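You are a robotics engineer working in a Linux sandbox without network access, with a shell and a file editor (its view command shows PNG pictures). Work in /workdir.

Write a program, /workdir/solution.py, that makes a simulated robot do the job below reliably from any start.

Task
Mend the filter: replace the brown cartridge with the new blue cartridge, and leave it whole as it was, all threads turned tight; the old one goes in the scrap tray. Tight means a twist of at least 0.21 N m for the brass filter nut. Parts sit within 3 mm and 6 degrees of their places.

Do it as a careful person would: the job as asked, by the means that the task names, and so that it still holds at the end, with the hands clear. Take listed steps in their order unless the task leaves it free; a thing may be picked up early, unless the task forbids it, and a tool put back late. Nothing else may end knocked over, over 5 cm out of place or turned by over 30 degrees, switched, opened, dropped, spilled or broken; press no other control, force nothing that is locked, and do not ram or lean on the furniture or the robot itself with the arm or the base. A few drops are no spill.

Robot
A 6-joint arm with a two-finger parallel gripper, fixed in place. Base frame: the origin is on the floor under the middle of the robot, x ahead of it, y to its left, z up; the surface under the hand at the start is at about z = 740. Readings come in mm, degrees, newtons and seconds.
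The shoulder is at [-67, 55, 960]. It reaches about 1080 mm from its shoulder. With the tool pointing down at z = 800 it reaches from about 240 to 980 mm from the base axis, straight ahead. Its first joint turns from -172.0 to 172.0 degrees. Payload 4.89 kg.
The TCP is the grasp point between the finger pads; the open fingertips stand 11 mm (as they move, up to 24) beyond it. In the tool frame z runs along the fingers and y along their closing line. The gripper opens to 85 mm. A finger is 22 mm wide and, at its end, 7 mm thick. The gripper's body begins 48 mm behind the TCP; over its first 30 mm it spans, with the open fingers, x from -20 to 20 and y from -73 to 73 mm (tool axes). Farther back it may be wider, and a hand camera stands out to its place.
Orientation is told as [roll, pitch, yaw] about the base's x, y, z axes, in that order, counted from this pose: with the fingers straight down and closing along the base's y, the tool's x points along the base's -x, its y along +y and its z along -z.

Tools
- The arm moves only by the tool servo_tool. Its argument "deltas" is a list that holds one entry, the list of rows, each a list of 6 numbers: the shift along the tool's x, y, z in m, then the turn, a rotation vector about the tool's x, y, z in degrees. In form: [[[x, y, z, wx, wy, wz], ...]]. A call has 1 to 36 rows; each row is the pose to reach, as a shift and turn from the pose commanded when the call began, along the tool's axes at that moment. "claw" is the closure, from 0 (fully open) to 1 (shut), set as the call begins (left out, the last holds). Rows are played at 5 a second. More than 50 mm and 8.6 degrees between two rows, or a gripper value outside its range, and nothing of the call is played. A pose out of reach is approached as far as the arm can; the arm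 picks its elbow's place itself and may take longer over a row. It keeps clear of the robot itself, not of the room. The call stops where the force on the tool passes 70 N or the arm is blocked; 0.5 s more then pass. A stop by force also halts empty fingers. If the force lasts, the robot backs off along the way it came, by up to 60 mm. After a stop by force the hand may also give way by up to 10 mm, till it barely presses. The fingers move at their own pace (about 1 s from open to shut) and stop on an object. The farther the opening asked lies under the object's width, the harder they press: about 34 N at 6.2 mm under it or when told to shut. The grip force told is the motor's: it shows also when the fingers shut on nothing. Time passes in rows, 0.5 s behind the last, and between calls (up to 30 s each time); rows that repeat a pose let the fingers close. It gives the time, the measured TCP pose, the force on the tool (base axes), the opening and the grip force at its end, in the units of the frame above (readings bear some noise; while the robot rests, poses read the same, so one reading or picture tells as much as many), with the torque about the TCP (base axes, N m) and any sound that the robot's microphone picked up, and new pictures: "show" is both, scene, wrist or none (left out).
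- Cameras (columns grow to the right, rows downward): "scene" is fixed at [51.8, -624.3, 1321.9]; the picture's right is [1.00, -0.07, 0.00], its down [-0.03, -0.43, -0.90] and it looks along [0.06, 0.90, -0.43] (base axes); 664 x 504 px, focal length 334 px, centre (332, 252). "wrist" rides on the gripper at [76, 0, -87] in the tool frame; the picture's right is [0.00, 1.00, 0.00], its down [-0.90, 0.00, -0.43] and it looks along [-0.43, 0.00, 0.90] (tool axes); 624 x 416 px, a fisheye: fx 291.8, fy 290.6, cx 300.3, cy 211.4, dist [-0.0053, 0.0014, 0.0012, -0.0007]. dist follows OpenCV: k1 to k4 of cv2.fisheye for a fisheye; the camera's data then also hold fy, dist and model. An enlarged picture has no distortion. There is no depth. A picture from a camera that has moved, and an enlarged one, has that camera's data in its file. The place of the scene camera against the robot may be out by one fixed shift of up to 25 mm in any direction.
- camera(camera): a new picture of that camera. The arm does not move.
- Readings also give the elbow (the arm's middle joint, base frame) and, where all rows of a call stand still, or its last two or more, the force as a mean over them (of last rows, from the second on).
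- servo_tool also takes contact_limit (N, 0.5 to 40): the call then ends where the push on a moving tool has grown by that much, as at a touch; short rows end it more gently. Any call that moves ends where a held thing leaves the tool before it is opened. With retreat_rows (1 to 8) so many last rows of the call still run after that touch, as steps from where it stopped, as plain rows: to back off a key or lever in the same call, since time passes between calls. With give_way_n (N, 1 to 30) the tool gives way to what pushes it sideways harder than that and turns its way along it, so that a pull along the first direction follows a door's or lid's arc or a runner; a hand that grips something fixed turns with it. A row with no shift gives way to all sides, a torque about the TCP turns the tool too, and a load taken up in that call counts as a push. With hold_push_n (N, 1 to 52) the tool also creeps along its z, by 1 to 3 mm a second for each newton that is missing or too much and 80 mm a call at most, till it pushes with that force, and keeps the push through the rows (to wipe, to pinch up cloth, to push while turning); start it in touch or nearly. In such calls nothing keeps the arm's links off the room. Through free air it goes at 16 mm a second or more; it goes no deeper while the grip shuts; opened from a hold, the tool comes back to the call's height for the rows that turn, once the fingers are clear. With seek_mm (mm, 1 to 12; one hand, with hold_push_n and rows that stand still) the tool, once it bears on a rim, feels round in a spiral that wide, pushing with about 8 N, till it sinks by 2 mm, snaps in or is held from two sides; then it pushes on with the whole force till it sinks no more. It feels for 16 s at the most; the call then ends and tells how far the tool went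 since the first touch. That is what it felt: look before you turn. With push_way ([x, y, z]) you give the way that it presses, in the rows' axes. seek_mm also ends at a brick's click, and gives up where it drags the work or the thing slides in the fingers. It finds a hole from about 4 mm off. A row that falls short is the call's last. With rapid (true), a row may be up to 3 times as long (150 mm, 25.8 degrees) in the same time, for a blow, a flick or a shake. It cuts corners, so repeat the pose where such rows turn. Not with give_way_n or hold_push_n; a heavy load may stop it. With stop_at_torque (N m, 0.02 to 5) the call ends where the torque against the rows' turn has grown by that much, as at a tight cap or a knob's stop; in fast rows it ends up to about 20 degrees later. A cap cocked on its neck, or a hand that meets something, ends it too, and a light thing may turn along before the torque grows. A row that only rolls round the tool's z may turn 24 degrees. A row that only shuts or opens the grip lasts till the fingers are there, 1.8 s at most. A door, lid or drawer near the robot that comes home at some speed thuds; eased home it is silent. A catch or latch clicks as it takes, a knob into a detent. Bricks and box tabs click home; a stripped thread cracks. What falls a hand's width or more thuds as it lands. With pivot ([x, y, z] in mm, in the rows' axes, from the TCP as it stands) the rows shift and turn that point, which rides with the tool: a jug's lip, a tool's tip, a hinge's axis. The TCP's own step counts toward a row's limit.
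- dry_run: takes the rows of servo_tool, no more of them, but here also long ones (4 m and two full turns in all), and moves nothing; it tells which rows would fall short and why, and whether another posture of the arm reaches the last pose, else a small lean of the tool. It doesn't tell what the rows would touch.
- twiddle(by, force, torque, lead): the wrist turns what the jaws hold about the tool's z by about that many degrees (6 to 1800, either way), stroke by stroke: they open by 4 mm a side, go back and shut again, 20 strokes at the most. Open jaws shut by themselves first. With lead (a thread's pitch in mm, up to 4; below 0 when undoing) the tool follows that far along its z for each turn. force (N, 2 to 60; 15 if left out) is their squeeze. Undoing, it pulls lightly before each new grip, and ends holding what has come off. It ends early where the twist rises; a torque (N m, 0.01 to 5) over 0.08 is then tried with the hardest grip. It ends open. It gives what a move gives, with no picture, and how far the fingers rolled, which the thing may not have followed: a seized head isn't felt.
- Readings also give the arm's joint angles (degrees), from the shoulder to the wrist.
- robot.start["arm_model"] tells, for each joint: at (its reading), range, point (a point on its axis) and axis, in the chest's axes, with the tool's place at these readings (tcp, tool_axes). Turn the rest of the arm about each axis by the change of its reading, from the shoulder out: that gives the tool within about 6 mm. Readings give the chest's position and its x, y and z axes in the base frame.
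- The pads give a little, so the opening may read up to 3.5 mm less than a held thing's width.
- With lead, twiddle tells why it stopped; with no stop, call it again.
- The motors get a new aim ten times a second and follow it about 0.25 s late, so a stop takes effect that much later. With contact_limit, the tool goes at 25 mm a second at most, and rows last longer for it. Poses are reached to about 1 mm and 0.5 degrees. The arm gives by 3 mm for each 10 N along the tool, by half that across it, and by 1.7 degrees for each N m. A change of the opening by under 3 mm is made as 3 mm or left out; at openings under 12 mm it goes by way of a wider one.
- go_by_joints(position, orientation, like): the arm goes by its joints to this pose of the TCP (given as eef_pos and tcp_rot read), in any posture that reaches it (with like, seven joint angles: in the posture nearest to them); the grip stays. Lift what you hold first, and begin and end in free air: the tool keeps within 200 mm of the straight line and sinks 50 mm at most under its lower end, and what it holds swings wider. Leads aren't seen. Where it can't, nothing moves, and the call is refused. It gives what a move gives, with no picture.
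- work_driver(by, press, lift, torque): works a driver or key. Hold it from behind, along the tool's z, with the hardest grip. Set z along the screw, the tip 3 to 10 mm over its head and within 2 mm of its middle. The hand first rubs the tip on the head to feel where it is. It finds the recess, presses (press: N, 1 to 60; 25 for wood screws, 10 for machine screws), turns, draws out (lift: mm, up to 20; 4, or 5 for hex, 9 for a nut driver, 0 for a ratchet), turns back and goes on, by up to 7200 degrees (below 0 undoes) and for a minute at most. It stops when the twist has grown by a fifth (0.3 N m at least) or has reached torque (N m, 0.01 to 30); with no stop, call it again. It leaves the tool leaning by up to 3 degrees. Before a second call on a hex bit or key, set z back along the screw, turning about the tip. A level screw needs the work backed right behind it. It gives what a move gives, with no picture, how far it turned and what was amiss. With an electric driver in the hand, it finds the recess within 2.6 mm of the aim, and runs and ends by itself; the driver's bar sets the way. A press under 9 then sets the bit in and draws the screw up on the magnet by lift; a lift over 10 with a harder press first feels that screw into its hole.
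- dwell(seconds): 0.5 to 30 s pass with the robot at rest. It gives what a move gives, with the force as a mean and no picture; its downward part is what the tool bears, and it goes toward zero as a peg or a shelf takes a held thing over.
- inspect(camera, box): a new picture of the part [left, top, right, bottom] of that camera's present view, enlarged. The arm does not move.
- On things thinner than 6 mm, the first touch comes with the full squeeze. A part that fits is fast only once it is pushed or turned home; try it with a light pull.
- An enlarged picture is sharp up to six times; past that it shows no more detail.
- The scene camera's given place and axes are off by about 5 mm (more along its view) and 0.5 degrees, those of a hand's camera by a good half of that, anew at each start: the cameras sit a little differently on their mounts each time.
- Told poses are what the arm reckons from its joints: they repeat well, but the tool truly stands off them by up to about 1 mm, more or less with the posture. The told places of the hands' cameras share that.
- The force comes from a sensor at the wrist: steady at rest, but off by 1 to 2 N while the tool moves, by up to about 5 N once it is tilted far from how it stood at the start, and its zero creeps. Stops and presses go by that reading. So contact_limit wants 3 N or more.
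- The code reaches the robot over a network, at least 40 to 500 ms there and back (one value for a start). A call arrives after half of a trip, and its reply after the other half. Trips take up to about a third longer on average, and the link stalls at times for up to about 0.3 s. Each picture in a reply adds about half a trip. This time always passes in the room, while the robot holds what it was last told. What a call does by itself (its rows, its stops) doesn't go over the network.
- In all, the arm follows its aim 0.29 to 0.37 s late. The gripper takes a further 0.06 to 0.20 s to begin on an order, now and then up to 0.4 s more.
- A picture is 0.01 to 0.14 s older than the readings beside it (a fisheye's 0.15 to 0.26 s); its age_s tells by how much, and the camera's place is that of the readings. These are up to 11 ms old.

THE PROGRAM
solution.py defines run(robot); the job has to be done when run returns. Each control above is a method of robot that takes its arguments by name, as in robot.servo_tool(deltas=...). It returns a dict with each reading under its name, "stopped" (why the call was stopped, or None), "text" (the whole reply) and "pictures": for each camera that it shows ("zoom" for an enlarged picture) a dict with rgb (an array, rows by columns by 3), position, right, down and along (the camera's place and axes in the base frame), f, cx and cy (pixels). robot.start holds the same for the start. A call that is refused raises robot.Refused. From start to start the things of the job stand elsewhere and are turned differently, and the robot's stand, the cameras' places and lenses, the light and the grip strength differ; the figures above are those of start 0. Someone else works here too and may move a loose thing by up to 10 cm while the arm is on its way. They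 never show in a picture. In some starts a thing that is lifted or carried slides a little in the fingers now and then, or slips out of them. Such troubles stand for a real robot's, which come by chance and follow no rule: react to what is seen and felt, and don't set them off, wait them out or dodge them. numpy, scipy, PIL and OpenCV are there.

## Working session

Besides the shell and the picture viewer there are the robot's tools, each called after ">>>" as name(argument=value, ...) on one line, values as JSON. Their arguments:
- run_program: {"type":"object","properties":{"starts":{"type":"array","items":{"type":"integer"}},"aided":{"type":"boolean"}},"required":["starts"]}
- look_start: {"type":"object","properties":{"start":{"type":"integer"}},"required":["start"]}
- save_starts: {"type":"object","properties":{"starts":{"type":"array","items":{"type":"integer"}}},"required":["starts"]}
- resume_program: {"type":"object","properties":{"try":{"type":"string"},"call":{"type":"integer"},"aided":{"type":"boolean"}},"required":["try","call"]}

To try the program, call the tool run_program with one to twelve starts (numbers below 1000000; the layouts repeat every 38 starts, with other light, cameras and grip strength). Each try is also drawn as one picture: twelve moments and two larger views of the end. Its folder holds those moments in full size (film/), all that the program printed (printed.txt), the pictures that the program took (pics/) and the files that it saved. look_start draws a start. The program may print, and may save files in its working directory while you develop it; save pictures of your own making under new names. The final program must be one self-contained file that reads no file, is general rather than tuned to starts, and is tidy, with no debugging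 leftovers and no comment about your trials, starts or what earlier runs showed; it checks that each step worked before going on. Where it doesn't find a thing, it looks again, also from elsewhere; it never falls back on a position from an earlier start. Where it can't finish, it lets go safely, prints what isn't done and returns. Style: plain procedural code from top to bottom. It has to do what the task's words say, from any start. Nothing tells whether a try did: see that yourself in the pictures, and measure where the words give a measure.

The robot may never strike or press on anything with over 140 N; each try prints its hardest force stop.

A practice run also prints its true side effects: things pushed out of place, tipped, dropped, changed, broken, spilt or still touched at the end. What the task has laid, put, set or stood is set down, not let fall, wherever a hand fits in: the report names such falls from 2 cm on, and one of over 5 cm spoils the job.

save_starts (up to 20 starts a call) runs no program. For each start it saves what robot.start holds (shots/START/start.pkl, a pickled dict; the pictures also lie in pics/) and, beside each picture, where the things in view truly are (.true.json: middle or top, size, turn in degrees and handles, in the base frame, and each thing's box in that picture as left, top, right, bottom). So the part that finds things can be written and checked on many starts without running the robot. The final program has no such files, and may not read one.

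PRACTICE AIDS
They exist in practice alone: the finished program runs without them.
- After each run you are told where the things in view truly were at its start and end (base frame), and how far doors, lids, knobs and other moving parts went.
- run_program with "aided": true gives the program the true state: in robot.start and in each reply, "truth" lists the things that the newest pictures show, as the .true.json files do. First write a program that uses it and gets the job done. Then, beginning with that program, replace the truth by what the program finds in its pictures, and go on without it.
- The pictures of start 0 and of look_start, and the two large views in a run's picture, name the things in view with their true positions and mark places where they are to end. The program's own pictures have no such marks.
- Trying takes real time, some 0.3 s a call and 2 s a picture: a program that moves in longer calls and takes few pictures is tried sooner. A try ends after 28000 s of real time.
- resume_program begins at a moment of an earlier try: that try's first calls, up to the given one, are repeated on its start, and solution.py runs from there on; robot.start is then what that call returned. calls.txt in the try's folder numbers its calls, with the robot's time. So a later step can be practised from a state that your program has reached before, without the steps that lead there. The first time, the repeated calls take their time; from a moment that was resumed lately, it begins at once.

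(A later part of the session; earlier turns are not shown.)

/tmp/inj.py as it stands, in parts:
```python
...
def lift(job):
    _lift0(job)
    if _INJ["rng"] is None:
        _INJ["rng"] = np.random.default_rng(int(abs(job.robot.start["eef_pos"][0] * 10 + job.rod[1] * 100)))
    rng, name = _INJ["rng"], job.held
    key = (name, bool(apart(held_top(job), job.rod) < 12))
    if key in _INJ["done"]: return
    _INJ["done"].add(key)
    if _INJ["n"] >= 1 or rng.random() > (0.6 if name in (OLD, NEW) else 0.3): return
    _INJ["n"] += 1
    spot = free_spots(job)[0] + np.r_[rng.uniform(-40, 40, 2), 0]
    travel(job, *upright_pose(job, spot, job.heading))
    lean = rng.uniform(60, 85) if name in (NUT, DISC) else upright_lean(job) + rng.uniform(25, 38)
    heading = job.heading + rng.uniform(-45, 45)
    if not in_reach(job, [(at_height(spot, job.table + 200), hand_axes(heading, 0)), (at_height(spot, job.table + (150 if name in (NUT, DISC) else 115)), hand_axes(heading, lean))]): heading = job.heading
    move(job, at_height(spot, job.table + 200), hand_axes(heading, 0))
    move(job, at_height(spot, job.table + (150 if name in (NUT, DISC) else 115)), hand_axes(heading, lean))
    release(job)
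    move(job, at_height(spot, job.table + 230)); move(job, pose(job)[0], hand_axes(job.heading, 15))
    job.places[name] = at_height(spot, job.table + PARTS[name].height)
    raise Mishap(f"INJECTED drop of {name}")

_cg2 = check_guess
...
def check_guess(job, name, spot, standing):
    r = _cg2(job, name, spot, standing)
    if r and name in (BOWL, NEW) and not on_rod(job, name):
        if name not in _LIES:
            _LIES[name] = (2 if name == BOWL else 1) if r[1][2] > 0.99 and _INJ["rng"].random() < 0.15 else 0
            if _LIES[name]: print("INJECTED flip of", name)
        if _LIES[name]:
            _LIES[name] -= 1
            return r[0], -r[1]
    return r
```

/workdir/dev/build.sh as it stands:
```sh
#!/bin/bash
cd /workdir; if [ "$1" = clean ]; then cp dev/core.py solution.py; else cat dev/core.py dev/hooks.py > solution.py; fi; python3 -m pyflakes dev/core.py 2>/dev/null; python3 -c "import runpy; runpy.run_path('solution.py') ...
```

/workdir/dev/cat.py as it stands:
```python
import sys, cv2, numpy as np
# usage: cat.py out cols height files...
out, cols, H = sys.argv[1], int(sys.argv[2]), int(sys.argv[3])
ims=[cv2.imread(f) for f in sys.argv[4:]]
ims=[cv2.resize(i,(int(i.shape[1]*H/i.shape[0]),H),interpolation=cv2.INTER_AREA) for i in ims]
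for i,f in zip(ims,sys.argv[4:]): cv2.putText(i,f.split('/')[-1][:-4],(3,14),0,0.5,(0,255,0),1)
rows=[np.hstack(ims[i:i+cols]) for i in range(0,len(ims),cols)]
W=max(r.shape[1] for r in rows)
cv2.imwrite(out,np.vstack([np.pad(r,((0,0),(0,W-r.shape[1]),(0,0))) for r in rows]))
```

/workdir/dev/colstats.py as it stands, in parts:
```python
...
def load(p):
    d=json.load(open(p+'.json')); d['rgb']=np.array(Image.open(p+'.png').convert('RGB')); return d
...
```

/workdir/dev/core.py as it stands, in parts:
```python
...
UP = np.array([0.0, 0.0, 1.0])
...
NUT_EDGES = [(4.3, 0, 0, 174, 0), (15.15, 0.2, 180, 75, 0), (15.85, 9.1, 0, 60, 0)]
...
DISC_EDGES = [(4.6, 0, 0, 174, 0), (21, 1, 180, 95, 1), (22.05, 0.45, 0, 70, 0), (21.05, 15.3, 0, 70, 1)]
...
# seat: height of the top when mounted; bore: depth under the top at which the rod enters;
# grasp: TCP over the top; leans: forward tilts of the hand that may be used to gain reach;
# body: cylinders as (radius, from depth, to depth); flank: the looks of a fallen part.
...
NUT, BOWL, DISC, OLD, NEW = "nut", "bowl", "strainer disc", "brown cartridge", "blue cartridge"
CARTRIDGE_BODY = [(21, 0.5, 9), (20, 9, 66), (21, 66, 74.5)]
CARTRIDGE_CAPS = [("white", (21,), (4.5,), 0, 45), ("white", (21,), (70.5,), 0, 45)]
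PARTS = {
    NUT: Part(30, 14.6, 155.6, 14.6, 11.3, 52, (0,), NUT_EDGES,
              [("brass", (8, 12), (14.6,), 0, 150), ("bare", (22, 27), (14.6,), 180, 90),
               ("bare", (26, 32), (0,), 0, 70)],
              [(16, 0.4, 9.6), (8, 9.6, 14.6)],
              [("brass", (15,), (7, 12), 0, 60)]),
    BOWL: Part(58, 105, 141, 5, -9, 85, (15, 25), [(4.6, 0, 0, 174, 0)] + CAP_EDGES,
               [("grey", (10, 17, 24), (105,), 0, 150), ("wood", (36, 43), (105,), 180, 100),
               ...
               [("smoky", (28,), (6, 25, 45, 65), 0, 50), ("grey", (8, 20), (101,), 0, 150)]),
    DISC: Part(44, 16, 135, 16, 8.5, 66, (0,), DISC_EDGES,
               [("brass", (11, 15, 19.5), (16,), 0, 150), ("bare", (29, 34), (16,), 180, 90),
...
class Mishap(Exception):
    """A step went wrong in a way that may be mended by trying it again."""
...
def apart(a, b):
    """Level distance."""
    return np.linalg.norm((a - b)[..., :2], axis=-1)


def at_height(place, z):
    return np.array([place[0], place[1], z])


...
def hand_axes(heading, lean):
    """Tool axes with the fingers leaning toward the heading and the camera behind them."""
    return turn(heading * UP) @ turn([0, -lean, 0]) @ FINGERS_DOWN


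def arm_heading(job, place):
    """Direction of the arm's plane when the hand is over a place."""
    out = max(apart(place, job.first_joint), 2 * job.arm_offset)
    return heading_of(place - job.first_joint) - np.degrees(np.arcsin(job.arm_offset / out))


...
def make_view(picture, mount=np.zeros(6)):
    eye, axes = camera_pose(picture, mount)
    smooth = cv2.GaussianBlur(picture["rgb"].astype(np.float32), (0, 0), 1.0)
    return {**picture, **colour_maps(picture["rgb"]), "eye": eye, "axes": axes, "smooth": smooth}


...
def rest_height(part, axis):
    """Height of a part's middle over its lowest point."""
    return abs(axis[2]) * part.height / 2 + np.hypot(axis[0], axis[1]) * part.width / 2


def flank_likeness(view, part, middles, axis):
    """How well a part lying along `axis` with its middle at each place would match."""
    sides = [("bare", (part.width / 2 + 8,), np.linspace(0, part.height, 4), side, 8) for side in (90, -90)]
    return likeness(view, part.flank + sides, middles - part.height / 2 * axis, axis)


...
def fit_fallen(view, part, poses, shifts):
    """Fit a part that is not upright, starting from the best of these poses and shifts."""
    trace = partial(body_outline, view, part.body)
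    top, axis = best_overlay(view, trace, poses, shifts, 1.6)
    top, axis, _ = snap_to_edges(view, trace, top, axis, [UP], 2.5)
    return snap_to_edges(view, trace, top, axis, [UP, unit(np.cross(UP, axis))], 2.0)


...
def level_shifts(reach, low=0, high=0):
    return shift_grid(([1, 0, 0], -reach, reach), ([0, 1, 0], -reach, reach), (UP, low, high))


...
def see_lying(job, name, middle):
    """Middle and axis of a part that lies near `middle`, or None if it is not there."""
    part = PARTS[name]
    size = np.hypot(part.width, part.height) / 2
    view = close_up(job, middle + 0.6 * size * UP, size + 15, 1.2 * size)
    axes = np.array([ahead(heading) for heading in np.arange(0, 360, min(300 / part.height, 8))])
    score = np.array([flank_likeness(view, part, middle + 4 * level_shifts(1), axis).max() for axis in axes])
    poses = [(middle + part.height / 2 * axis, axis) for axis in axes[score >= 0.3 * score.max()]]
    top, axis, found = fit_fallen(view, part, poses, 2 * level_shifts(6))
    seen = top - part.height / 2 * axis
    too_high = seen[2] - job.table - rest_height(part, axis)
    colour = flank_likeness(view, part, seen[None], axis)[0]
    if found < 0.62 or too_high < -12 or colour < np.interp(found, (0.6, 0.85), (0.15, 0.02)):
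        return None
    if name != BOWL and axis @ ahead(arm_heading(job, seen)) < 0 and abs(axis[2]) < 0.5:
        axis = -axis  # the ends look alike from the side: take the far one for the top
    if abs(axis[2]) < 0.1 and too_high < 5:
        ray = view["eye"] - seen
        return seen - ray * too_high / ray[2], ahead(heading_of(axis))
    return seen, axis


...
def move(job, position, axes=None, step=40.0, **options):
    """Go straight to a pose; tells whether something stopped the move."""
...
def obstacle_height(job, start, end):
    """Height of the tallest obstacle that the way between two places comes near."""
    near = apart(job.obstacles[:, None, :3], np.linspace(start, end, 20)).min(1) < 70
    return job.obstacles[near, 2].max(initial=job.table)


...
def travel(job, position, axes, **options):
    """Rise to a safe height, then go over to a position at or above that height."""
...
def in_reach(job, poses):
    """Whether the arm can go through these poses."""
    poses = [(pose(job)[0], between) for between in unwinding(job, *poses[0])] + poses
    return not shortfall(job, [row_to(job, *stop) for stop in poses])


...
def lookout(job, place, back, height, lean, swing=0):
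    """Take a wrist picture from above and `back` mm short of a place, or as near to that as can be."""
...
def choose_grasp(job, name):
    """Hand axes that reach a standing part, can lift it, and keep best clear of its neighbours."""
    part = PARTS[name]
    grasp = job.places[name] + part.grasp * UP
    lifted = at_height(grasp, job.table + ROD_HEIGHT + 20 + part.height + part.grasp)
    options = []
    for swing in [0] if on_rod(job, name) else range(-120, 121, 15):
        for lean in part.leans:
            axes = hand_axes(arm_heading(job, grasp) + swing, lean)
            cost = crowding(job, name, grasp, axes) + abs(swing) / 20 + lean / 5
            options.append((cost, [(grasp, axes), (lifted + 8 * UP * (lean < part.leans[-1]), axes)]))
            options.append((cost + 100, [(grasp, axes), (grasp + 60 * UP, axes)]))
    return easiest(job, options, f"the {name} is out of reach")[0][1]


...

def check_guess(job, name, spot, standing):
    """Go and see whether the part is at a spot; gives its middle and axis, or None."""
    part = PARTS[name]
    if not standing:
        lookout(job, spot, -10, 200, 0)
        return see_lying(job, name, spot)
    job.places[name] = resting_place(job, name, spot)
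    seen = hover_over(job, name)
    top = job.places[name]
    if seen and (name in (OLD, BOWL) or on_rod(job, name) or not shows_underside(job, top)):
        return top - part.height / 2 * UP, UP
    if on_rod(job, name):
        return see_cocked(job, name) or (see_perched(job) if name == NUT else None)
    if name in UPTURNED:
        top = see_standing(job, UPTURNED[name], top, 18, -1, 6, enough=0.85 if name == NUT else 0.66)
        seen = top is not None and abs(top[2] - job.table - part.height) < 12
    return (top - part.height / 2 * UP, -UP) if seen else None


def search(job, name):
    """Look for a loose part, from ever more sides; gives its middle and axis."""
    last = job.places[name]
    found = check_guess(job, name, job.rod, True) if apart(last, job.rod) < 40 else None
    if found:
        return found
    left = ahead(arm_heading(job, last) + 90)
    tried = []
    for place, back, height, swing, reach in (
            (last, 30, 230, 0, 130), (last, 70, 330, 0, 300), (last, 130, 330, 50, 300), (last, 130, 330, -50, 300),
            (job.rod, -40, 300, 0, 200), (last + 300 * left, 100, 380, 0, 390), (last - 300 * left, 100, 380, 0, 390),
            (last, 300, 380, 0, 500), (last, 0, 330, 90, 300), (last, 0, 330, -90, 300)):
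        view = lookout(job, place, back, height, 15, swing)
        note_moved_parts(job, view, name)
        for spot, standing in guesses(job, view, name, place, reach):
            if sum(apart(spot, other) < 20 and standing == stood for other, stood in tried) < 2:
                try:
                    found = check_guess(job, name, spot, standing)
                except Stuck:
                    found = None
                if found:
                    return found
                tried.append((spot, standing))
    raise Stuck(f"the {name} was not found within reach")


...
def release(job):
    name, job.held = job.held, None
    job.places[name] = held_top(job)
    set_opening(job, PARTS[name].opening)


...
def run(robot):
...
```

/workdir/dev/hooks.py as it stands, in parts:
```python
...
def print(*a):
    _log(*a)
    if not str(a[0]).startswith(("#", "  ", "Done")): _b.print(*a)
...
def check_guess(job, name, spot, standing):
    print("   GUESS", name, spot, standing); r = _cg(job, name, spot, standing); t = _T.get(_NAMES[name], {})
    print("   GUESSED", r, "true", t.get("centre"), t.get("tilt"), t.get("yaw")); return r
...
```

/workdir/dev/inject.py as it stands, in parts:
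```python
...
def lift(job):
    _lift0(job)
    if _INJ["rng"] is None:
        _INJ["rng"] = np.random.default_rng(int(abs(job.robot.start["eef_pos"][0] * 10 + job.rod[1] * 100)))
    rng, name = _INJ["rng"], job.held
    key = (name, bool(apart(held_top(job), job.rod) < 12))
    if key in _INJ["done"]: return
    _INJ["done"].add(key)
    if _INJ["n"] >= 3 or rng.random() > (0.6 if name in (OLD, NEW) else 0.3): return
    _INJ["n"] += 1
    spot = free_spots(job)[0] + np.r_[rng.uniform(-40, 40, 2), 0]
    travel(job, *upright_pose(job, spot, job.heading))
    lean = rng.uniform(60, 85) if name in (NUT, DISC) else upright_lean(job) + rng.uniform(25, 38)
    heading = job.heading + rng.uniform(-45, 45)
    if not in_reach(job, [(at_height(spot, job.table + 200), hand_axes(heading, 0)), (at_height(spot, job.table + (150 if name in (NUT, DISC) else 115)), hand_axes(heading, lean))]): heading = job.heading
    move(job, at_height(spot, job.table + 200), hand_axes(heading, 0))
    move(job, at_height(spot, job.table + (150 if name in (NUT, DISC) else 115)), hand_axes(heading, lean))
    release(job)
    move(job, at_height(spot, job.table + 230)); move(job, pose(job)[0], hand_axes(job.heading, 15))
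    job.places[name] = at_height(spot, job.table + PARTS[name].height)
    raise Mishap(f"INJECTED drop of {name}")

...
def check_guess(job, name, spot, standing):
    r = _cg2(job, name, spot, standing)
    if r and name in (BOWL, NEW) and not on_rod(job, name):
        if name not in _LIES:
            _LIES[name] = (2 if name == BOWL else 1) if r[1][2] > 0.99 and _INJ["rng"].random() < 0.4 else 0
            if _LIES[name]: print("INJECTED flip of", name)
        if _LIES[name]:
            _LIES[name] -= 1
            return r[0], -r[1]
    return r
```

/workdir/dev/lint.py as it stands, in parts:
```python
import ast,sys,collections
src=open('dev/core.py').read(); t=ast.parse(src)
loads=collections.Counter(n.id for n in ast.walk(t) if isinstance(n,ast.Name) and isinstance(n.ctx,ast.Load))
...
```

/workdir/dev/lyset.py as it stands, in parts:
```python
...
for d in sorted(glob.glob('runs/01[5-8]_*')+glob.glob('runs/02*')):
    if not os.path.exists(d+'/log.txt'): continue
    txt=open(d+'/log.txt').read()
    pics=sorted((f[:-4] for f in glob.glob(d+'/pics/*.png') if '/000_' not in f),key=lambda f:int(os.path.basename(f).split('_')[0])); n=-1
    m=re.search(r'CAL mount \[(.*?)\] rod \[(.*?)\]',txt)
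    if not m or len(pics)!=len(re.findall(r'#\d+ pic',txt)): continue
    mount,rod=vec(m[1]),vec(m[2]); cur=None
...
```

View /tmp/a.png

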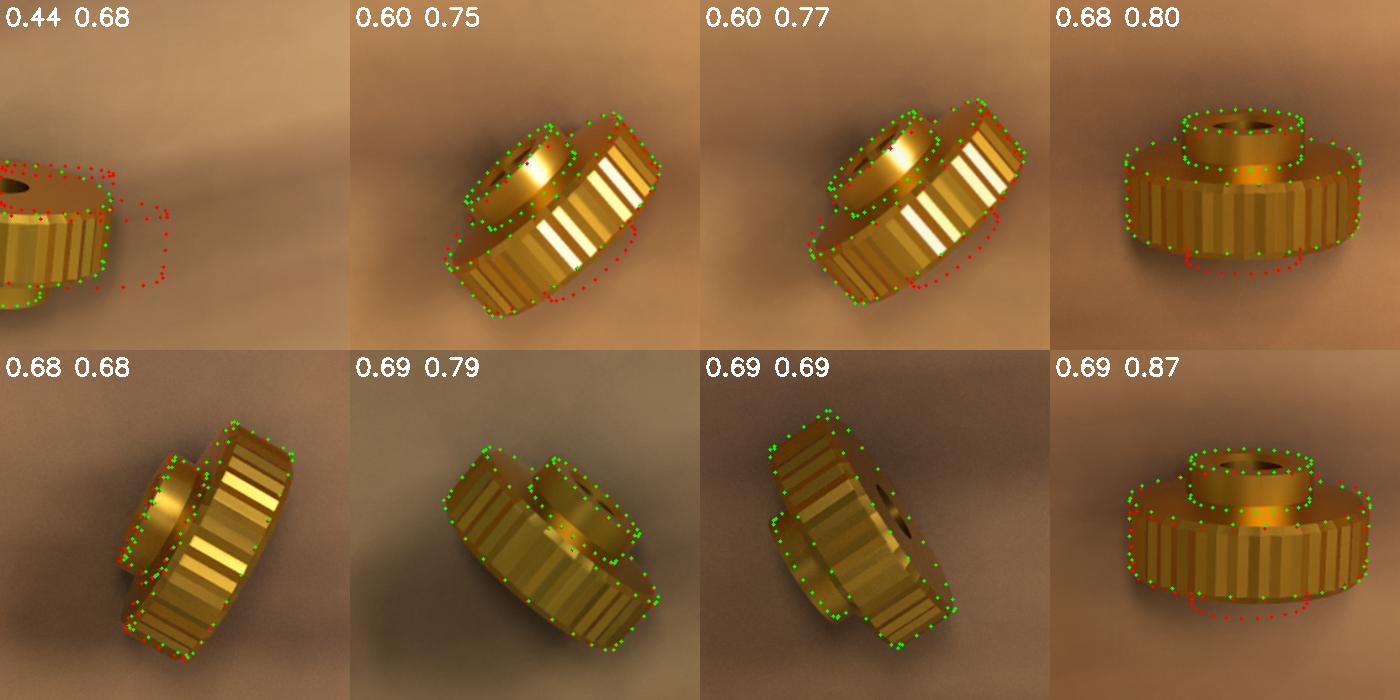

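```bash
cd /workdir && python3 - <<'EOF'
p='dev/core.py'; s=open(p).read()
def rep(a,b,n=1):
    global s
    assert s.count(a)==n,(a,s.count(a))
    s=s.replace(a,b)
rep('''    top, axis, found = fit_fallen(view, part, poses, 2 * level_shifts(6))
    seen = top''','''    top, axis, found = fit_fallen(view, part, poses, 2 * level_shifts(6))
    if name == NUT:
        rim = part.body[0][2]
        end_for_end = fit_fallen(view, part, [(top - rim * axis, -axis)], level_shifts(3))
        top, axis, found = max((top, axis, found), end_for_end, key=lambda fit: fit[2])
    seen = top''')
rep("def check_guess(job, name, spot, standing):","def check_guess(job, name, spot, standing, swing=0):")
rep("lookout(job, spot, -10, 200, 0)\n","lookout(job, spot, -10, 200, 0, swing)\n")
rep("found = check_guess(job, name, spot, standing)","found = check_guess(job, name, spot, standing, swing)")
rep("for other, stood in tried) < 2:","for other, stood in tried) < 3:")
rep("# grasp: TCP over the top; leans: forward tilts of the hand that may be used to gain reach;","# grasp: TCP over the top; leans: forward tilts of the hand, which gain reach, and their costs;")
rep("CARTRIDGE_BODY = [","FLAT_LEANS, TALL_LEANS = {0: 0, 20: 1000}, {15: 3, 25: 5}\nCARTRIDGE_BODY = [")
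rep(" (0,), NUT_EDGES"," FLAT_LEANS, NUT_EDGES"); rep(" (0,), DISC_EDGES"," FLAT_LEANS, DISC_EDGES"); rep(" (15, 25), "," TALL_LEANS, ",3)
rep("        for lean in part.leans:\n","        for lean, lean_cost in part.leans.items():\n")
rep("abs(swing) / 20 + lean / 5","abs(swing) / 20 + lean_cost")
rep("(lean < part.leans[-1])","(lean < max(part.leans))")
open(p,'w').write(s)
for p in ('dev/hooks.py','dev/inject.py'):
    s=open(p).read().replace("spot, standing):","spot, standing, *a):").replace("(job, name, spot, standing);","(job, name, spot, standing, *a);").replace("_cg2(job, name, spot, standing)","_cg2(job, name, spot, standing, *a)"); open(p,'w').write(s)
EOF
python3 dev/lint.py; python3 dev/lytest.py nut; grep -n "standing, \*a" dev/hooks.py dev/inject.py | cut -c1-120
cat > dev/inject4.py <<'EOF'

# test harness: leave the nut or the disc far out on the table
_pk0 = park
_FAR = []
def park(job):
    name, part = job.held, PARTS[job.held]
    rng = np.random.default_rng(int(abs(job.robot.start["eef_pos"][0] * 10 + job.rod[1] * 100)))
    if name == (NUT if rng.random() < 0.6 else DISC) and not _FAR:
        _FAR.append(1)
        spots = job.bare_spots[job.bare_room > 60]
        spots = spots[np.argsort(apart(spots, job.rod) + 5 * abs(apart(spots, job.first_joint) - rng.uniform(975, 1005)))]
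        for spot in spots[::5][:60]:
            if min(apart(spot, p) for p in [job.tray, *job.places.values()]) < 130 or obstacle_height(job, spot, spot) > job.table + 30: continue
            axes = hand_axes(arm_heading(job, spot), 28); position = at_height(spot, job.table + 40)
            if in_reach(job, [(at_height(spot, job.table + 200), axes), (position, axes)]):
                travel(job, position, axes); move(job, position, axes, step=10); release(job); move(job, position + 100 * UP)
                job.places[name] = at_height(job.places[name], job.table + part.height)
                raise Mishap(f"INJECTED far drop of {name} at {apart(spot, job.first_joint):.0f}")
    _pk0(job)
EOF
sed 's/_INJ\["n"\] >= 3/_INJ["n"] >= 1/; s/random() < 0.4 else 0/random() < 0.0 else 0/; s/(0.6 if name in (OLD, NEW) else 0.3)/(0.5 if name == NUT and not key[1] else 0.05)/' dev/inject.py > /tmp/inj.py
cat dev/core.py dev/hooks.py /tmp/inj.py dev/inject4.py > solution.py; python3 -c "import runpy; runpy.run_path('solution.py')"
```

```text
nut pos 36 missed 3 found [0.62 0.68 0.69 0.7  0.7  0.73 0.73 0.74 0.75 0.75] err [3.6 1.8 1.8 1.5 1.3 1.1]
   neg 48 accepted [('020_start65/pics/466_zoom', 180.0, np.float64(0.63)), ('021_start79/pics/600_zoom', 15.0, np.float64(0.7))] found [0.72 0.72 0.7  0.64 0.64 0.63 0.63 0.62]
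   low ['018_start55/pics/123_zoom', '018_start49/pics/208_zoom', '016_start37/pics/275_zoom', '016_start16/pics/1133_zoom', '021_start62/pics/273_zoom']
dev/hooks.py:54:def check_guess(job, name, spot, standing, *a):
dev/hooks.py:55:    print("   GUESS", name, spot, standing); r = _cg(job, name, spot, standing, *a); t = _T.get(_NAMES[n
dev/inject.py:28:def check_guess(job, name, spot, standing, *a):
dev/inject.py:29:    r = _cg2(job, name, spot, standing, *a)
```

```bash
cd /workdir && cat > /tmp/lyw.py <<'EOF'
import sys; sys.path.insert(0,'dev')
from colstats import *
import core as c
from types import SimpleNamespace
S=[o for o in pickle.load(open('/tmp/ly.pkl','rb')) if o['name']==NUT]
ff=c.fit_fallen; P=[];N=[]
for o in S:
    v=c.make_view(load(o['pic']),o['mount']); c.close_up=lambda *a:v
    job=SimpleNamespace(table=o['rod'][2],first_joint=np.zeros(3),arm_offset=130.,rod=o['rod']); F=[]
    def f(*a):
        r=ff(*a); F.append(r); return r
    c.fit_fallen=f; res=c.see_lying(job,NUT,o['spot']); top,axis,found=max(F,key=lambda r:r[2]); part=PARTS[NUT]
    seen=top-7.3*axis; th=seen[2]-job.table-rest_height(part,axis); col=flank_likeness(v,part,seen[None],axis)[0]
    pos=apart(o['true'],o['spot'])<25 and 60<o['tilt']<120
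    (P if pos else N).append((round(float(found),2),round(float(th),1),round(float(col),3),round(float(axis[2]),2),res is not None,o['tilt']))
print(sorted(P)); print(sorted(N)[-12:])
EOF
python3 /tmp/lyw.py
```

```text
[(0.62, -19.6, 0.0, -0.16, False, 90.0), (0.68, -5.2, 0.999, 0.04, True, 90.0), (0.69, -0.5, 1.0, 0.01, True, 90.0), (0.7, -9.9, 0.714, -0.0, True, 90.0), (0.7, -1.3, 1.0, 0.02, True, 90.0), (0.73, -1.3, 0.757, 0.01, True, 90.0), (0.73, -1.1, 0.857, 0.01, True, 90.0), (0.74, -1.7, 0.747, 0.01, True, 90.0), (0.75, -1.8, 1.0, 0.01, True, 90.0), (0.75, -1.3, 0.784, 0.01, True, 90.0), (0.75, -1.0, 0.732, 0.01, True, 90.0), (0.75, -0.8, 0.865, 0.01, True, 90.0), (0.76, -6.4, 0.871, 0.02, True, 90.0), (0.76, -0.8, 0.714, 0.0, True, 90.0), (0.79, 1.2, 1.0, -0.02, True, 90.0), (0.8, 0.9, 1.0, 0.01, True, 90.0), (0.81, -0.3, 1.0, 0.02, True, 90.0), (0.81, 1.0, 0.98, -0.01, True, 90.0), (0.82, -0.5, 1.0, 0.01, True, 90.0), (0.82, -0.1, 1.0, -0.02, True, 90.0), (0.82, 0.5, 1.0, 0.02, True, 90.0), (0.83, -5.7, 0.714, -0.02, True, 90.0), (0.83, -0.5, 1.0, 0.02, True, 90.0), (0.84, 0.4, 1.0, -0.02, True, 90.0), (0.85, -25.5, 0.994, 0.15, False, 90.0), (0.85, -0.4, 0.988, 0.02, True, 90.0), (0.86, 0.0, 0.992, 0.02, True, 90.0), (0.87, -21.8, 1.0, 0.15, False, 90.0), (0.87, 2.5, 1.0, -0.01, True, 90.0), (0.88, 0.5, 1.0, 0.02, True, 90.0), (0.89, -0.4, 1.0, -0.02, True, 90.0), (0.9, 0.0, 0.714, 0.02, True, 90.0), (0.92, 1.4, 1.0, -0.01, True, 90.0), (0.92, 1.9, 0.996, -0.01, True, 90.0), (0.94, 0.4, 0.788, 0.03, True, 90.0), (0.97, 1.8, 1.0, -0.01, True, 90.0)]
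[(0.58, -2.9, 0.305, 0.12, False, 180.0), (0.6, -25.1, 0.962, 0.07, False, 180.0), (0.6, -11.5, 0.327, 0.11, False, 0.0), (0.61, -16.9, 0.929, 0.09, False, 180.0), (0.62, -6.5, 0.717, 0.02, False, 0.0), (0.63, -13.7, 0.97, 0.05, False, 180.0), (0.63, -9.4, 0.52, 0.06, True, 180.0), (0.64, -22.2, 0.0, 0.08, False, 90.0), (0.64, -7.4, 0.002, 0.08, False, 90.0), (0.7, -6.1, 0.255, 0.05, True, 15.0), (0.72, -12.4, 0.0, 0.01, False, 90.0), (0.72, -11.4, 0.0, 0.02, False, 90.0)]
```

```bash
cd /workdir && python3 - <<'EOF'
p='dev/core.py'; s=open(p).read()
a='''        rim = part.body[0][2]
        end_for_end = fit_fallen(view, part, [(top - rim * axis, -axis)], level_shifts(3))
        top, axis, found = max((top, axis, found), end_for_end, key=lambda fit: fit[2])
'''
assert a in s
s=s.replace(a,'''        other_face = top - part.body[0][2] * axis
        fits = [(top, axis, found), fit_fallen(view, part, [(other_face, -axis)], level_shifts(3))]
        top, axis, found = max(fits, key=lambda fit: fit[2] - abs(fit[0][2] - middle[2]) / 80)
''')
open(p,'w').write(s)
EOF
python3 dev/lytest.py nut; python3 dev/lint.py; cat dev/core.py dev/hooks.py /tmp/inj.py dev/inject4.py > solution.py; python3 -c "import runpy; runpy.run_path('solution.py')"
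```

```text
nut pos 36 missed 1 found [0.62 0.68 0.69 0.7  0.7  0.73 0.73 0.74 0.75 0.75] err [1.8 1.8 1.5 1.3 1.3 1.1]
   neg 48 accepted [('020_start65/pics/466_zoom', 180.0, np.float64(0.63)), ('021_start79/pics/600_zoom', 15.0, np.float64(0.7))] found [0.72 0.72 0.7  0.64 0.64 0.63 0.63 0.62]
   low ['018_start55/pics/123_zoom', '018_start49/pics/208_zoom', '016_start37/pics/275_zoom', '016_start16/pics/1133_zoom', '021_start62/pics/273_zoom']
```

>>> run_program(starts=[62,71,80,81,82,83,84,85,86,87,88,89], aided=true)

```text
start 62: the program ran to its end; ended at 305 s after 377 calls; force stops 0; side effects: none; picture: runs/022_start62/film.png
truly, at the start (base frame, mm): blue cartridge middle [670.0, 0.0, 777.0], turned 92.0 degrees; strainer disc middle [785.0, 50.0, 867.0], turned -90.0 degrees; clear filter bowl middle [785.0, 50.0, 828.0], turned -90.0 degrees; brass filter nut middle [785.0, 50.0, 888.0], turned -90.0 degrees; brown cartridge middle [785.0, 50.0, 822.0], turned -90.0 degrees; scrap top [785.0, -300.0, 744.0], turned -90.0 degrees
truly, at the end (base frame, mm): blue cartridge middle [670.0, 0.0, 777.0], turned 92.0 degrees; strainer disc middle [1034.0, 388.0, 748.0], turned -71.0 degrees; clear filter bowl middle [660.0, -169.0, 792.0], turned -89.0 degrees; brass filter nut middle [660.0, 176.0, 747.0], turned -169.0 degrees; brown cartridge middle [785.0, 50.0, 822.0], turned -90.0 degrees; scrap top [785.0, -300.0, 744.0], turned -90.0 degrees; leaflet middle [1016.0, 34.0, 873.0], turned -80.0 degrees
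Trying again: INJECTED far drop of strainer disc at 995.
The strainer disc has fallen over.
Stopped: the fallen strainer disc is out of reach. Not done: take off the strainer disc; put the brown cartridge in the scrap tray; fit the blue cartridge; refit the strainer disc; refit the bowl; screw the nut tight.

start 71: the program ran to its end; ended at 713 s after 670 calls; force stops 0; side effects: none; picture: runs/022_start71/film.png
truly, at the start (base frame, mm): blue cartridge middle [174.0, 587.0, 777.0], turned -146.0 degrees; strainer disc middle [50.0, 785.0, 867.0], turned 0.0 degrees; clear filter bowl middle [50.0, 785.0, 828.0], turned 0.0 degrees; brass filter nut middle [50.0, 785.0, 888.0], turned 0.0 degrees; brown cartridge middle [50.0, 785.0, 822.0], turned 0.0 degrees; scrap top [400.0, 785.0, 744.0], turned 0.0 degrees
truly, at the end (base frame, mm): blue cartridge middle [50.0, 785.0, 822.0], turned -131.0 degrees; clear filter bowl middle [50.0, 784.0, 828.0], turned -18.0 degrees; brass filter nut middle [50.0, 785.0, 888.0], turned -107.0 degrees; brown cartridge middle [398.0, 786.0, 781.0], turned -23.0 degrees; scrap top [400.0, 785.0, 744.0], turned 0.0 degrees; leaflet middle [-15.0, 1016.0, 873.0], turned -18.0 degrees; scrap tray middle [400.0, 785.0, 752.0], turned 0.0 degrees
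Trying again: INJECTED far drop of nut at 994.
The nut has fallen over.
Trying again: the nut has been moved.
The nut is down and took 0.31 N m.
The filter is mended.

start 80: the program ran to its end; ended at 386 s after 454 calls; force stops 0; side effects: none; picture: runs/022_start80/film.png
truly, at the start (base frame, mm): blue cartridge middle [913.0, -269.0, 777.0], turned 40.0 degrees; strainer disc middle [900.0, -185.0, 867.0], turned -180.0 degrees; clear filter bowl middle [900.0, -185.0, 828.0], turned -180.0 degrees; brass filter nut middle [900.0, -185.0, 888.0], turned -180.0 degrees; brown cartridge middle [900.0, -185.0, 822.0], turned 180.0 degrees; scrap top [620.0, -148.0, 744.0], turned 86.0 degrees
truly, at the end (base frame, mm): blue cartridge middle [913.0, -269.0, 777.0], turned 40.0 degrees; strainer disc middle [1065.0, -129.0, 748.0], turned 166.0 degrees; clear filter bowl middle [639.0, -405.0, 792.0], turned -180.0 degrees; brass filter nut middle [749.0, -275.0, 747.0], turned 100.0 degrees; brown cartridge middle [900.0, -185.0, 822.0], turned 180.0 degrees; scrap top [620.0, -148.0, 744.0], turned 86.0 degrees; leaflet middle [946.0, -433.0, 873.0], turned -174.0 degrees; scrap tray middle [620.0, -148.0, 752.0], turned 86.0 degrees
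Trying again: INJECTED far drop of strainer disc at 998.
Stopped: the strainer disc was not found within reach. Not done: take off the strainer disc; put the brown cartridge in the scrap tray; fit the blue cartridge; refit the strainer disc; refit the bowl; screw the nut tight.

start 81: the program ran to its end; ended at 868 s after 611 calls; force stops 0; side effects: none; picture: runs/022_start81/film.png
truly, at the start (base frame, mm): blue cartridge middle [656.0, 26.0, 777.0], turned 43.0 degrees; strainer disc middle [835.0, 100.0, 867.0], turned -90.0 degrees; clear filter bowl middle [835.0, 100.0, 828.0], turned -90.0 degrees; brass filter nut middle [835.0, 100.0, 888.0], turned -90.0 degrees; brown cartridge middle [835.0, 100.0, 822.0], turned -90.0 degrees; scrap top [835.0, -250.0, 744.0], turned -90.0 degrees
truly, at the end (base frame, mm): blue cartridge middle [835.0, 101.0, 822.0], turned 51.0 degrees; strainer disc middle [835.0, 100.0, 867.0], turned -112.0 degrees; clear filter bowl middle [836.0, 101.0, 828.0], turned -71.0 degrees; brass filter nut middle [835.0, 100.0, 888.0], turned -91.0 degrees; brown cartridge middle [835.0, -253.0, 781.0], turned -109.0 degrees; scrap top [835.0, -250.0, 744.0], turned -90.0 degrees; leaflet middle [1056.0, 122.0, 873.0], turned -103.0 degrees; scrap tray middle [835.0, -250.0, 752.0], turned -90.0 degrees
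Trying again: INJECTED far drop of nut at 984.
Trying again: the nut slipped out of the fingers.
The nut has fallen over.
Trying again: the nut slipped out of the fingers.
The nut has fallen over.
The nut has fallen over.
Trying again: the nut slipped out of the fingers.
The nut is down and took 0.40 N m.
The filter is mended.

start 82: the program ran to its end; ended at 254 s after 402 calls; force stops 0; side effects: none; picture: runs/022_start82/film.png
truly, at the start (base frame, mm): blue cartridge middle [907.0, -68.0, 777.0], turned 154.0 degrees; strainer disc middle [885.0, 100.0, 867.0], turned -90.0 degrees; clear filter bowl middle [885.0, 100.0, 828.0], turned -90.0 degrees; brass filter nut middle [885.0, 100.0, 888.0], turned -90.0 degrees; brown cartridge middle [885.0, 100.0, 822.0], turned -90.0 degrees; scrap top [738.0, -160.0, 744.0], turned 64.0 degrees
truly, at the end (base frame, mm): blue cartridge middle [907.0, -68.0, 777.0], turned 154.0 degrees; clear filter bowl middle [885.0, 100.0, 828.0], turned -90.0 degrees; brass filter nut middle [991.0, 453.0, 747.0], turned -10.0 degrees; brown cartridge middle [885.0, 100.0, 822.0], turned -90.0 degrees; scrap top [738.0, -160.0, 744.0], turned 64.0 degrees
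Trying again: the nut slipped out of the fingers.
Stopped: the nut was not found within reach. Not done: take off the nut; take off the bowl; take off the strainer disc; put the brown cartridge in the scrap tray; fit the blue cartridge; refit the strainer disc; refit the bowl; screw the nut tight.

start 83: the program ran to its end; ended at 618 s after 442 calls; force stops 0; side effects: none; picture: runs/022_start83/film.png
truly, at the start (base frame, mm): blue cartridge middle [683.0, 477.0, 777.0], turned 133.0 degrees; clear filter bowl middle [661.0, 661.0, 828.0], turned -45.0 degrees; brown cartridge middle [661.0, 661.0, 822.0], turned -45.0 degrees; scrap top [812.0, 446.0, 744.0], turned 56.0 degrees
truly, at the end (base frame, mm): blue cartridge middle [661.0, 661.0, 822.0], turned 145.0 degrees; clear filter bowl middle [662.0, 661.0, 828.0], turned -39.0 degrees; brass filter nut middle [661.0, 661.0, 888.0], turned -163.0 degrees; brown cartridge middle [815.0, 445.0, 781.0], turned -62.0 degrees; scrap top [812.0, 446.0, 744.0], turned 56.0 degrees; leaflet middle [747.0, 866.0, 873.0], turned -37.0 degrees; scrap tray middle [812.0, 446.0, 752.0], turned 56.0 degrees
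Trying again: INJECTED far drop of nut at 985.
The nut is down and took 0.33 N m.
The filter is mended.

start 84: the program ran to its end; ended at 596 s after 416 calls; force stops 0; side effects: none; picture: runs/022_start84/film.png
truly, at the start (base frame, mm): blue cartridge middle [777.0, 632.0, 777.0], turned -137.0 degrees; strainer disc middle [661.0, 590.0, 867.0], turned -45.0 degrees; clear filter bowl middle [661.0, 590.0, 828.0], turned -45.0 degrees; brass filter nut middle [661.0, 590.0, 888.0], turned -45.0 degrees; brown cartridge middle [661.0, 590.0, 822.0], turned -45.0 degrees; scrap top [909.0, 343.0, 744.0], turned -45.0 degrees
truly, at the end (base frame, mm): blue cartridge middle [661.0, 591.0, 822.0], turned -150.0 degrees; clear filter bowl middle [662.0, 590.0, 828.0], turned -53.0 degrees; brass filter nut middle [661.0, 590.0, 888.0], turned -171.0 degrees; brown cartridge middle [910.0, 341.0, 781.0], turned -67.0 degrees; scrap top [909.0, 343.0, 744.0], turned -45.0 degrees; leaflet middle [747.0, 883.0, 873.0], turned -40.0 degrees; scrap tray middle [909.0, 343.0, 752.0], turned -45.0 degrees
Trying again: INJECTED far drop of nut at 957.
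The nut is down and took 0.31 N m.
The filter is mended.

start 85: the program ran to its end; ended at 938 s after 676 calls; force stops 0; side effects: none; picture: runs/022_start85/film.png
truly, at the start (base frame, mm): blue cartridge middle [766.0, 577.0, 777.0], turned 45.0 degrees; strainer disc middle [555.0, 696.0, 867.0], turned -45.0 degrees; clear filter bowl middle [555.0, 696.0, 828.0], turned -45.0 degrees; brass filter nut middle [555.0, 696.0, 888.0], turned -45.0 degrees; brown cartridge middle [555.0, 696.0, 822.0], turned -45.0 degrees; scrap top [697.0, 424.0, 744.0], turned -65.0 degrees; scrap tray middle [697.0, 424.0, 752.0], turned -65.0 degrees
truly, at the end (base frame, mm): blue cartridge middle [555.0, 697.0, 822.0], turned 60.0 degrees; clear filter bowl middle [556.0, 696.0, 828.0], turned -42.0 degrees; brass filter nut middle [555.0, 696.0, 888.0], turned -46.0 degrees; brown cartridge middle [697.0, 423.0, 781.0], turned -67.0 degrees; scrap top [697.0, 424.0, 744.0], turned -65.0 degrees; leaflet middle [687.0, 940.0, 873.0], turned -31.0 degrees; scrap tray middle [697.0, 424.0, 752.0], turned -65.0 degrees
Trying again: INJECTED far drop of nut at 984.
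Trying again: INJECTED drop of nut.
The nut has fallen over.
The nut has fallen over.
The nut has fallen over.
Trying again: the nut slipped out of the fingers.
The nut has fallen over.
The nut has fallen over.
The nut is down and took 0.35 N m.
The filter is mended.

start 86: the program ran to its end; ended at 598 s after 407 calls; force stops 0; side effects: none; picture: runs/022_start86/film.png
truly, at the start (base frame, mm): blue cartridge middle [648.0, -9.0, 777.0], turned 170.0 degrees; strainer disc middle [785.0, 150.0, 867.0], turned -90.0 degrees; clear filter bowl middle [785.0, 150.0, 828.0], turned -90.0 degrees; brass filter nut middle [785.0, 150.0, 888.0], turned -90.0 degrees; brown cartridge middle [785.0, 150.0, 822.0], turned -90.0 degrees; scrap top [785.0, -200.0, 744.0], turned -90.0 degrees
truly, at the end (base frame, mm): blue cartridge middle [784.0, 150.0, 822.0], turned -175.0 degrees; strainer disc middle [785.0, 151.0, 867.0], turned -113.0 degrees; clear filter bowl middle [784.0, 150.0, 828.0], turned -106.0 degrees; brass filter nut middle [785.0, 150.0, 888.0], turned 153.0 degrees; brown cartridge middle [786.0, -201.0, 781.0], turned -117.0 degrees; scrap top [785.0, -200.0, 744.0], turned -90.0 degrees; leaflet middle [1085.0, 188.0, 873.0], turned -92.0 degrees; scrap tray middle [785.0, -200.0, 752.0], turned -90.0 degrees
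Trying again: the nut slipped out of the fingers.
The nut is down and took 0.36 N m.
The filter is mended.

start 87: the program ran to its end; ended at 1269 s after 916 calls; force stops 0; side effects: none; picture: runs/022_start87/film.png
truly, at the start (base frame, mm): blue cartridge middle [197.0, 811.0, 777.0], turned -34.0 degrees; strainer disc middle [0.0, 835.0, 867.0], turned 0.0 degrees; clear filter bowl middle [0.0, 835.0, 828.0], turned 0.0 degrees; brass filter nut middle [0.0, 835.0, 888.0], turned 0.0 degrees; brown cartridge middle [0.0, 835.0, 822.0], turned 0.0 degrees; scrap top [350.0, 835.0, 744.0], turned 0.0 degrees
truly, at the end (base frame, mm): blue cartridge middle [1.0, 834.0, 822.0], turned -20.0 degrees; clear filter bowl middle [0.0, 834.0, 828.0], turned -14.0 degrees; brass filter nut middle [0.0, 835.0, 888.0], turned -69.0 degrees; brown cartridge middle [349.0, 836.0, 781.0], turned -19.0 degrees; scrap top [350.0, 835.0, 744.0], turned 0.0 degrees; leaflet middle [-47.0, 1045.0, 873.0], turned -9.0 degrees; scrap tray middle [350.0, 835.0, 752.0], turned 0.0 degrees
Trying again: INJECTED far drop of strainer disc at 996.
The strainer disc has fallen over.
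Trying again: the strainer disc slipped out of the fingers.
The strainer disc has fallen over.
The strainer disc has fallen over.
Trying again: INJECTED drop of nut.
The nut has fallen over.
The nut has fallen over.
The nut has fallen over.
The nut has fallen over.
The nut is down and took 0.39 N m.
The filter is mended.

start 88: the program ran to its end; ended at 1166 s after 830 calls; force stops 0; side effects: none; picture: runs/022_start88/film.png
truly, at the start (base frame, mm): blue cartridge middle [581.0, 462.0, 777.0], turned 167.0 degrees; strainer disc middle [555.0, 626.0, 867.0], turned -45.0 degrees; clear filter bowl middle [555.0, 626.0, 828.0], turned -45.0 degrees; brass filter nut middle [555.0, 626.0, 888.0], turned -45.0 degrees; brown cartridge middle [555.0, 626.0, 822.0], turned -45.0 degrees; scrap top [803.0, 378.0, 744.0], turned -45.0 degrees
truly, at the end (base frame, mm): blue cartridge middle [555.0, 627.0, 822.0], turned 164.0 degrees; strainer disc middle [555.0, 627.0, 867.0], turned -42.0 degrees; clear filter bowl middle [520.0, 549.0, 786.0], turned -32.0 degrees; brass filter nut middle [389.0, 585.0, 747.0], turned -114.0 degrees; brown cartridge middle [804.0, 376.0, 781.0], turned -66.0 degrees; scrap top [803.0, 378.0, 744.0], turned -45.0 degrees; leaflet middle [652.0, 827.0, 873.0], turned -51.0 degrees; scrap tray middle [803.0, 378.0, 752.0], turned -45.0 degrees
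Trying again: the bowl slipped out of the fingers.
Trying again: the strainer disc slipped out of the fingers.
Trying again: the bowl slipped out of the fingers.
Trying again: the bowl slipped out of the fingers.
Stopped: the bowl was not found within reach. Not done: refit the bowl; screw the nut tight.

start 89: the program ran to its end; ended at 929 s after 712 calls; force stops 0; side effects: none; picture: runs/022_start89/film.png
truly, at the start (base frame, mm): blue cartridge middle [559.0, 407.0, 777.0], turned 11.0 degrees; strainer disc middle [555.0, 626.0, 867.0], turned -45.0 degrees; clear filter bowl middle [555.0, 626.0, 828.0], turned -45.0 degrees; brass filter nut middle [555.0, 626.0, 888.0], turned -45.0 degrees; brown cartridge middle [555.0, 626.0, 822.0], turned -45.0 degrees; scrap top [803.0, 378.0, 744.0], turned -45.0 degrees
truly, at the end (base frame, mm): blue cartridge middle [555.0, 625.0, 822.0], turned -33.0 degrees; strainer disc middle [555.0, 625.0, 867.0], turned -57.0 degrees; clear filter bowl middle [555.0, 626.0, 828.0], turned 120.0 degrees; brass filter nut middle [555.0, 626.0, 888.0], turned -157.0 degrees; brown cartridge middle [804.0, 377.0, 781.0], turned -66.0 degrees; scrap top [803.0, 378.0, 744.0], turned -45.0 degrees; leaflet middle [713.0, 769.0, 873.0], turned -44.0 degrees; scrap tray middle [803.0, 378.0, 752.0], turned -45.0 degrees
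Trying again: INJECTED far drop of nut at 992.
Trying again: the blue cartridge slipped out of the fingers.
The blue cartridge has fallen over.
The blue cartridge has fallen over.
The blue cartridge has fallen over.
The blue cartridge has fallen over.
Trying again: the bowl slipped out of the fingers.
The bowl has fallen over.
The bowl has fallen over.
Trying again: the bowl slipped out of the fingers.
The nut is down and took 0.31 N m.
The filter is mended.
```

```bash
cd /workdir && L=runs/022_start88/log.txt; n=$(grep -n "bowl slipped" $L | tail -1 | cut -d: -f1); tail -n +$((n-2)) $L | grep -v "^#.* pic\|dry would\|^#.*travel\|^#.*hover_over\|SPOT" | sed 's/fit_part<see_standing<//; s/swing.*found/found/; s/cpu ...//; s/array//g' | cut -c1-170 | head -32; echo; grep -B3 "nut slipped" runs/022_start81/log.txt | grep -v pic | cut -c1-190
python3 - <<'EOF'
import re,glob,os,subprocess
d='runs/022_start88'
pics=sorted((f for f in glob.glob(d+'/pics/*.png') if '/000_' not in f),key=lambda f:int(os.path.basename(f).split('_')[0]))
t=open(d+'/log.txt').read(); n=len(re.findall(r'#\d+ pic',t[:t.rindex('bowl slipped')]))
subprocess.run(['python3','dev/cat.py','/tmp/a.png','4','290']+pics[n:n+12])
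EOF
```

```text
   FIT fit_part<see_held<lift<lift top [ 433.24  389.51 1034.46] d [ 8.1   5.21 12.56] found 0.71  true clear fil [422.0, 382.0, 940.0] tilt 1 yaw -17.0
Trying again: the bowl slipped out of the fingers.
#407 638.6 set_opening<back_off<bring p[554.9, 624.6, 1004.2] r[0.1, -32.6, 41.3] F[1.08, 0.08, -0.36] Tz0.1 g85.3/0.0
#408 640.0 back_off<bring<run p[554.8, 624.5, 1004.2] r[0.1, -32.6, 41.3] F[1.07, 0.09, -0.36] Tz0.1 g85.3/0.0
   GUESS bowl [555.44 625.5  739.6 ] True
   FIT hover_over<check_guess top [557.66 627.89 885.36] d [2.22 2.4  4.76] found 0.52  true strainer  [555.0, 627.0, 867.0] tilt 0 yaw -42.0
   FIT hover_over<check_guess top [560.82 630.1  889.3 ] d [5.39 4.61 8.7 ] found 0.44  true strainer  [555.0, 627.0, 867.0] tilt 0 yaw -42.0
   FALLEN mid [583.48 640.98 862.89] axis [-0.52 -0.32  0.79] found 0.62
   GUESSED None true [520.0, 549.0, 786.0] 112 -32.0
   LYING [([525.0, 543.0, 769.0], 0.39), ([453.0, 619.0, 769.0], 0.13), ([525.0, 691.0, 769.0], 0.07)]
   GUESS bowl [491.44 615.5  739.6 ] True
   FIT hover_over<check_guess top [502.73 606.52 848.28] d [11.3  -8.97  3.68] found 0.52  true blue cart [555.0, 627.0, 822.0] tilt 0 yaw 164.0
   FIT check_guess<check_guess top [507.19 608.49 852.34] d [15.76 -7.01  7.74] found 0.38  true blue cart [555.0, 627.0, 822.0] tilt 0 yaw 164.0
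   GUESSED None true [520.0, 549.0, 786.0] 112 -32.0
   GUESS bowl [515.44 552.5  739.6 ] True
   FIT hover_over<check_guess top [525.79 547.61 852.5 ] d [10.36 -4.88  7.9 ] found 0.45  true clear fil [520.0, 549.0, 786.0] tilt 112 yaw -32.0
   FIT check_guess<check_guess top [532.57 562.99 851.7 ] d [17.13 10.5   7.1 ] found 0.37  true clear fil [520.0, 549.0, 786.0] tilt 112 yaw -32.0
   GUESSED None true [520.0, 549.0, 786.0] 112 -32.0
   GUESS bowl [557.44 570.5  739.6 ] True
   FIT hover_over<check_guess top [553.13 567.76 847.79] d [-4.3  -2.73  3.19] found 0.61  true clear fil [520.0, 549.0, 786.0] tilt 112 yaw -32.0
   FIT check_guess<check_guess top [539.04 588.25 849.99] d [-18.39  17.76   5.39] found 0.51  true blue cart [555.0, 627.0, 822.0] tilt 0 yaw 164.0
   GUESSED None true [520.0, 549.0, 786.0] 112 -32.0
   GUESS bowl [525.44 543.5  768.6 ] False
   FALLEN mid [519.51 547.66 766.94] axis [0.37 0.93 0.01] found 0.60
   GUESSED None true [520.0, 549.0, 786.0] 112 -32.0
   LYING [([523.0, 541.0, 769.0], 0.52), ([483.0, 665.0, 769.0], 0.13), ([611.0, 585.0, 769.0], 0.08)]
   GUESS bowl [489.44 514.5  739.6 ] True
   FIT hover_over<check_guess top [488.77 526.25 850.81] d [-0.66 11.75  6.21] found 0.56  true clear fil [520.0, 549.0, 786.0] tilt 112 yaw -32.0
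   FIT check_guess<check_guess top [501.37 509.83 853.14] d [11.94 -4.67  8.54] found 0.32  true clear fil [520.0, 549.0, 786.0] tilt 112 yaw -32.0
   GUESSED None true [520.0, 549.0, 786.0] 112 -32.0
   GUESS bowl [828.44 619.5  739.6 ] True
   FIT hover_over<check_guess top [831.59 631.25 849.93] d [ 3.15 11.75  5.33] found 0.52  true brown car [804.0, 376.0, 781.0] tilt 0 yaw -66.0

   FIT fit_part<see_held<lift<lift top [948.18 439.77 922.04] d [-0.12 -0.03 -0.28] swing 0.12 found 1.00 cpu 0.0 true brass fil [948.0, 440.0, 916.0] tilt 1 yaw -155.0
#171 207.1 travel<lift<bring p[946.7, 438.2, 943.8] r[0.2, -21.4, 18.3] F[0.2, 0.9, -0.8] Tz-0.09 g31.2/30.0
#173 210.6 travel<lift<bring p[780.6, 244.1, 944.1] r[0.1, -19.7, 2.1] F[0.3, 1.3, -0.6] Tz-0.09 g17.9/0.2 heard: thud stopped in row 14: the held thing left the tool; the commanded pose is 
Trying again: the nut slipped out of the fingers.
--
#205 254.2 travel<put_fallen<locate p[705.6, 210.5, 940.4] r[0.5, -0.2, 46.5] F[1.0, 0.6, -0.6] Tz-0.02 g30.4/29.9
#207 257.2 put_fallen<locate<grasp p[704.9, 209.9, 806.4] r[-0.5, -0.1, 46.5] F[0.6, 1.1, 0.1] Tz-0.02 g30.4/29.5
#208 258.5 put_fallen<locate<grasp p[705.2, 210.1, 791.0] r[0.0, -0.3, 47.0] F[0.6, 0.1, -0.5] Tz0.0 g17.9/0.0 stopped in row 4: the held thing left the tool; the commanded pose is now the m
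Trying again: the nut slipped out of the fingers.
--
#305 378.5 take_fallen<locate<grasp p[716.9, 214.5, 763.5] r[-0.2, 59.8, 45.4] F[1.0, 0.7, 1.3] Tz0.07 g52.0/0.0
#306 380.5 set_opening<close_on<take_fallen p[716.9, 214.5, 763.6] r[-0.3, 59.8, 45.3] F[1.03, 0.95, 1.47] Tz0.09 g31.7/29.9
#307 382.6 put_fallen<locate<grasp p[716.9, 214.4, 794.6] r[-0.3, 59.8, 45.3] F[0.4, 1.0, 0.1] Tz0.12 g17.9/0.1 stopped in row 7: the held thing left the tool; the commanded pose is now the 
Trying again: the nut slipped out of the fingers.
```

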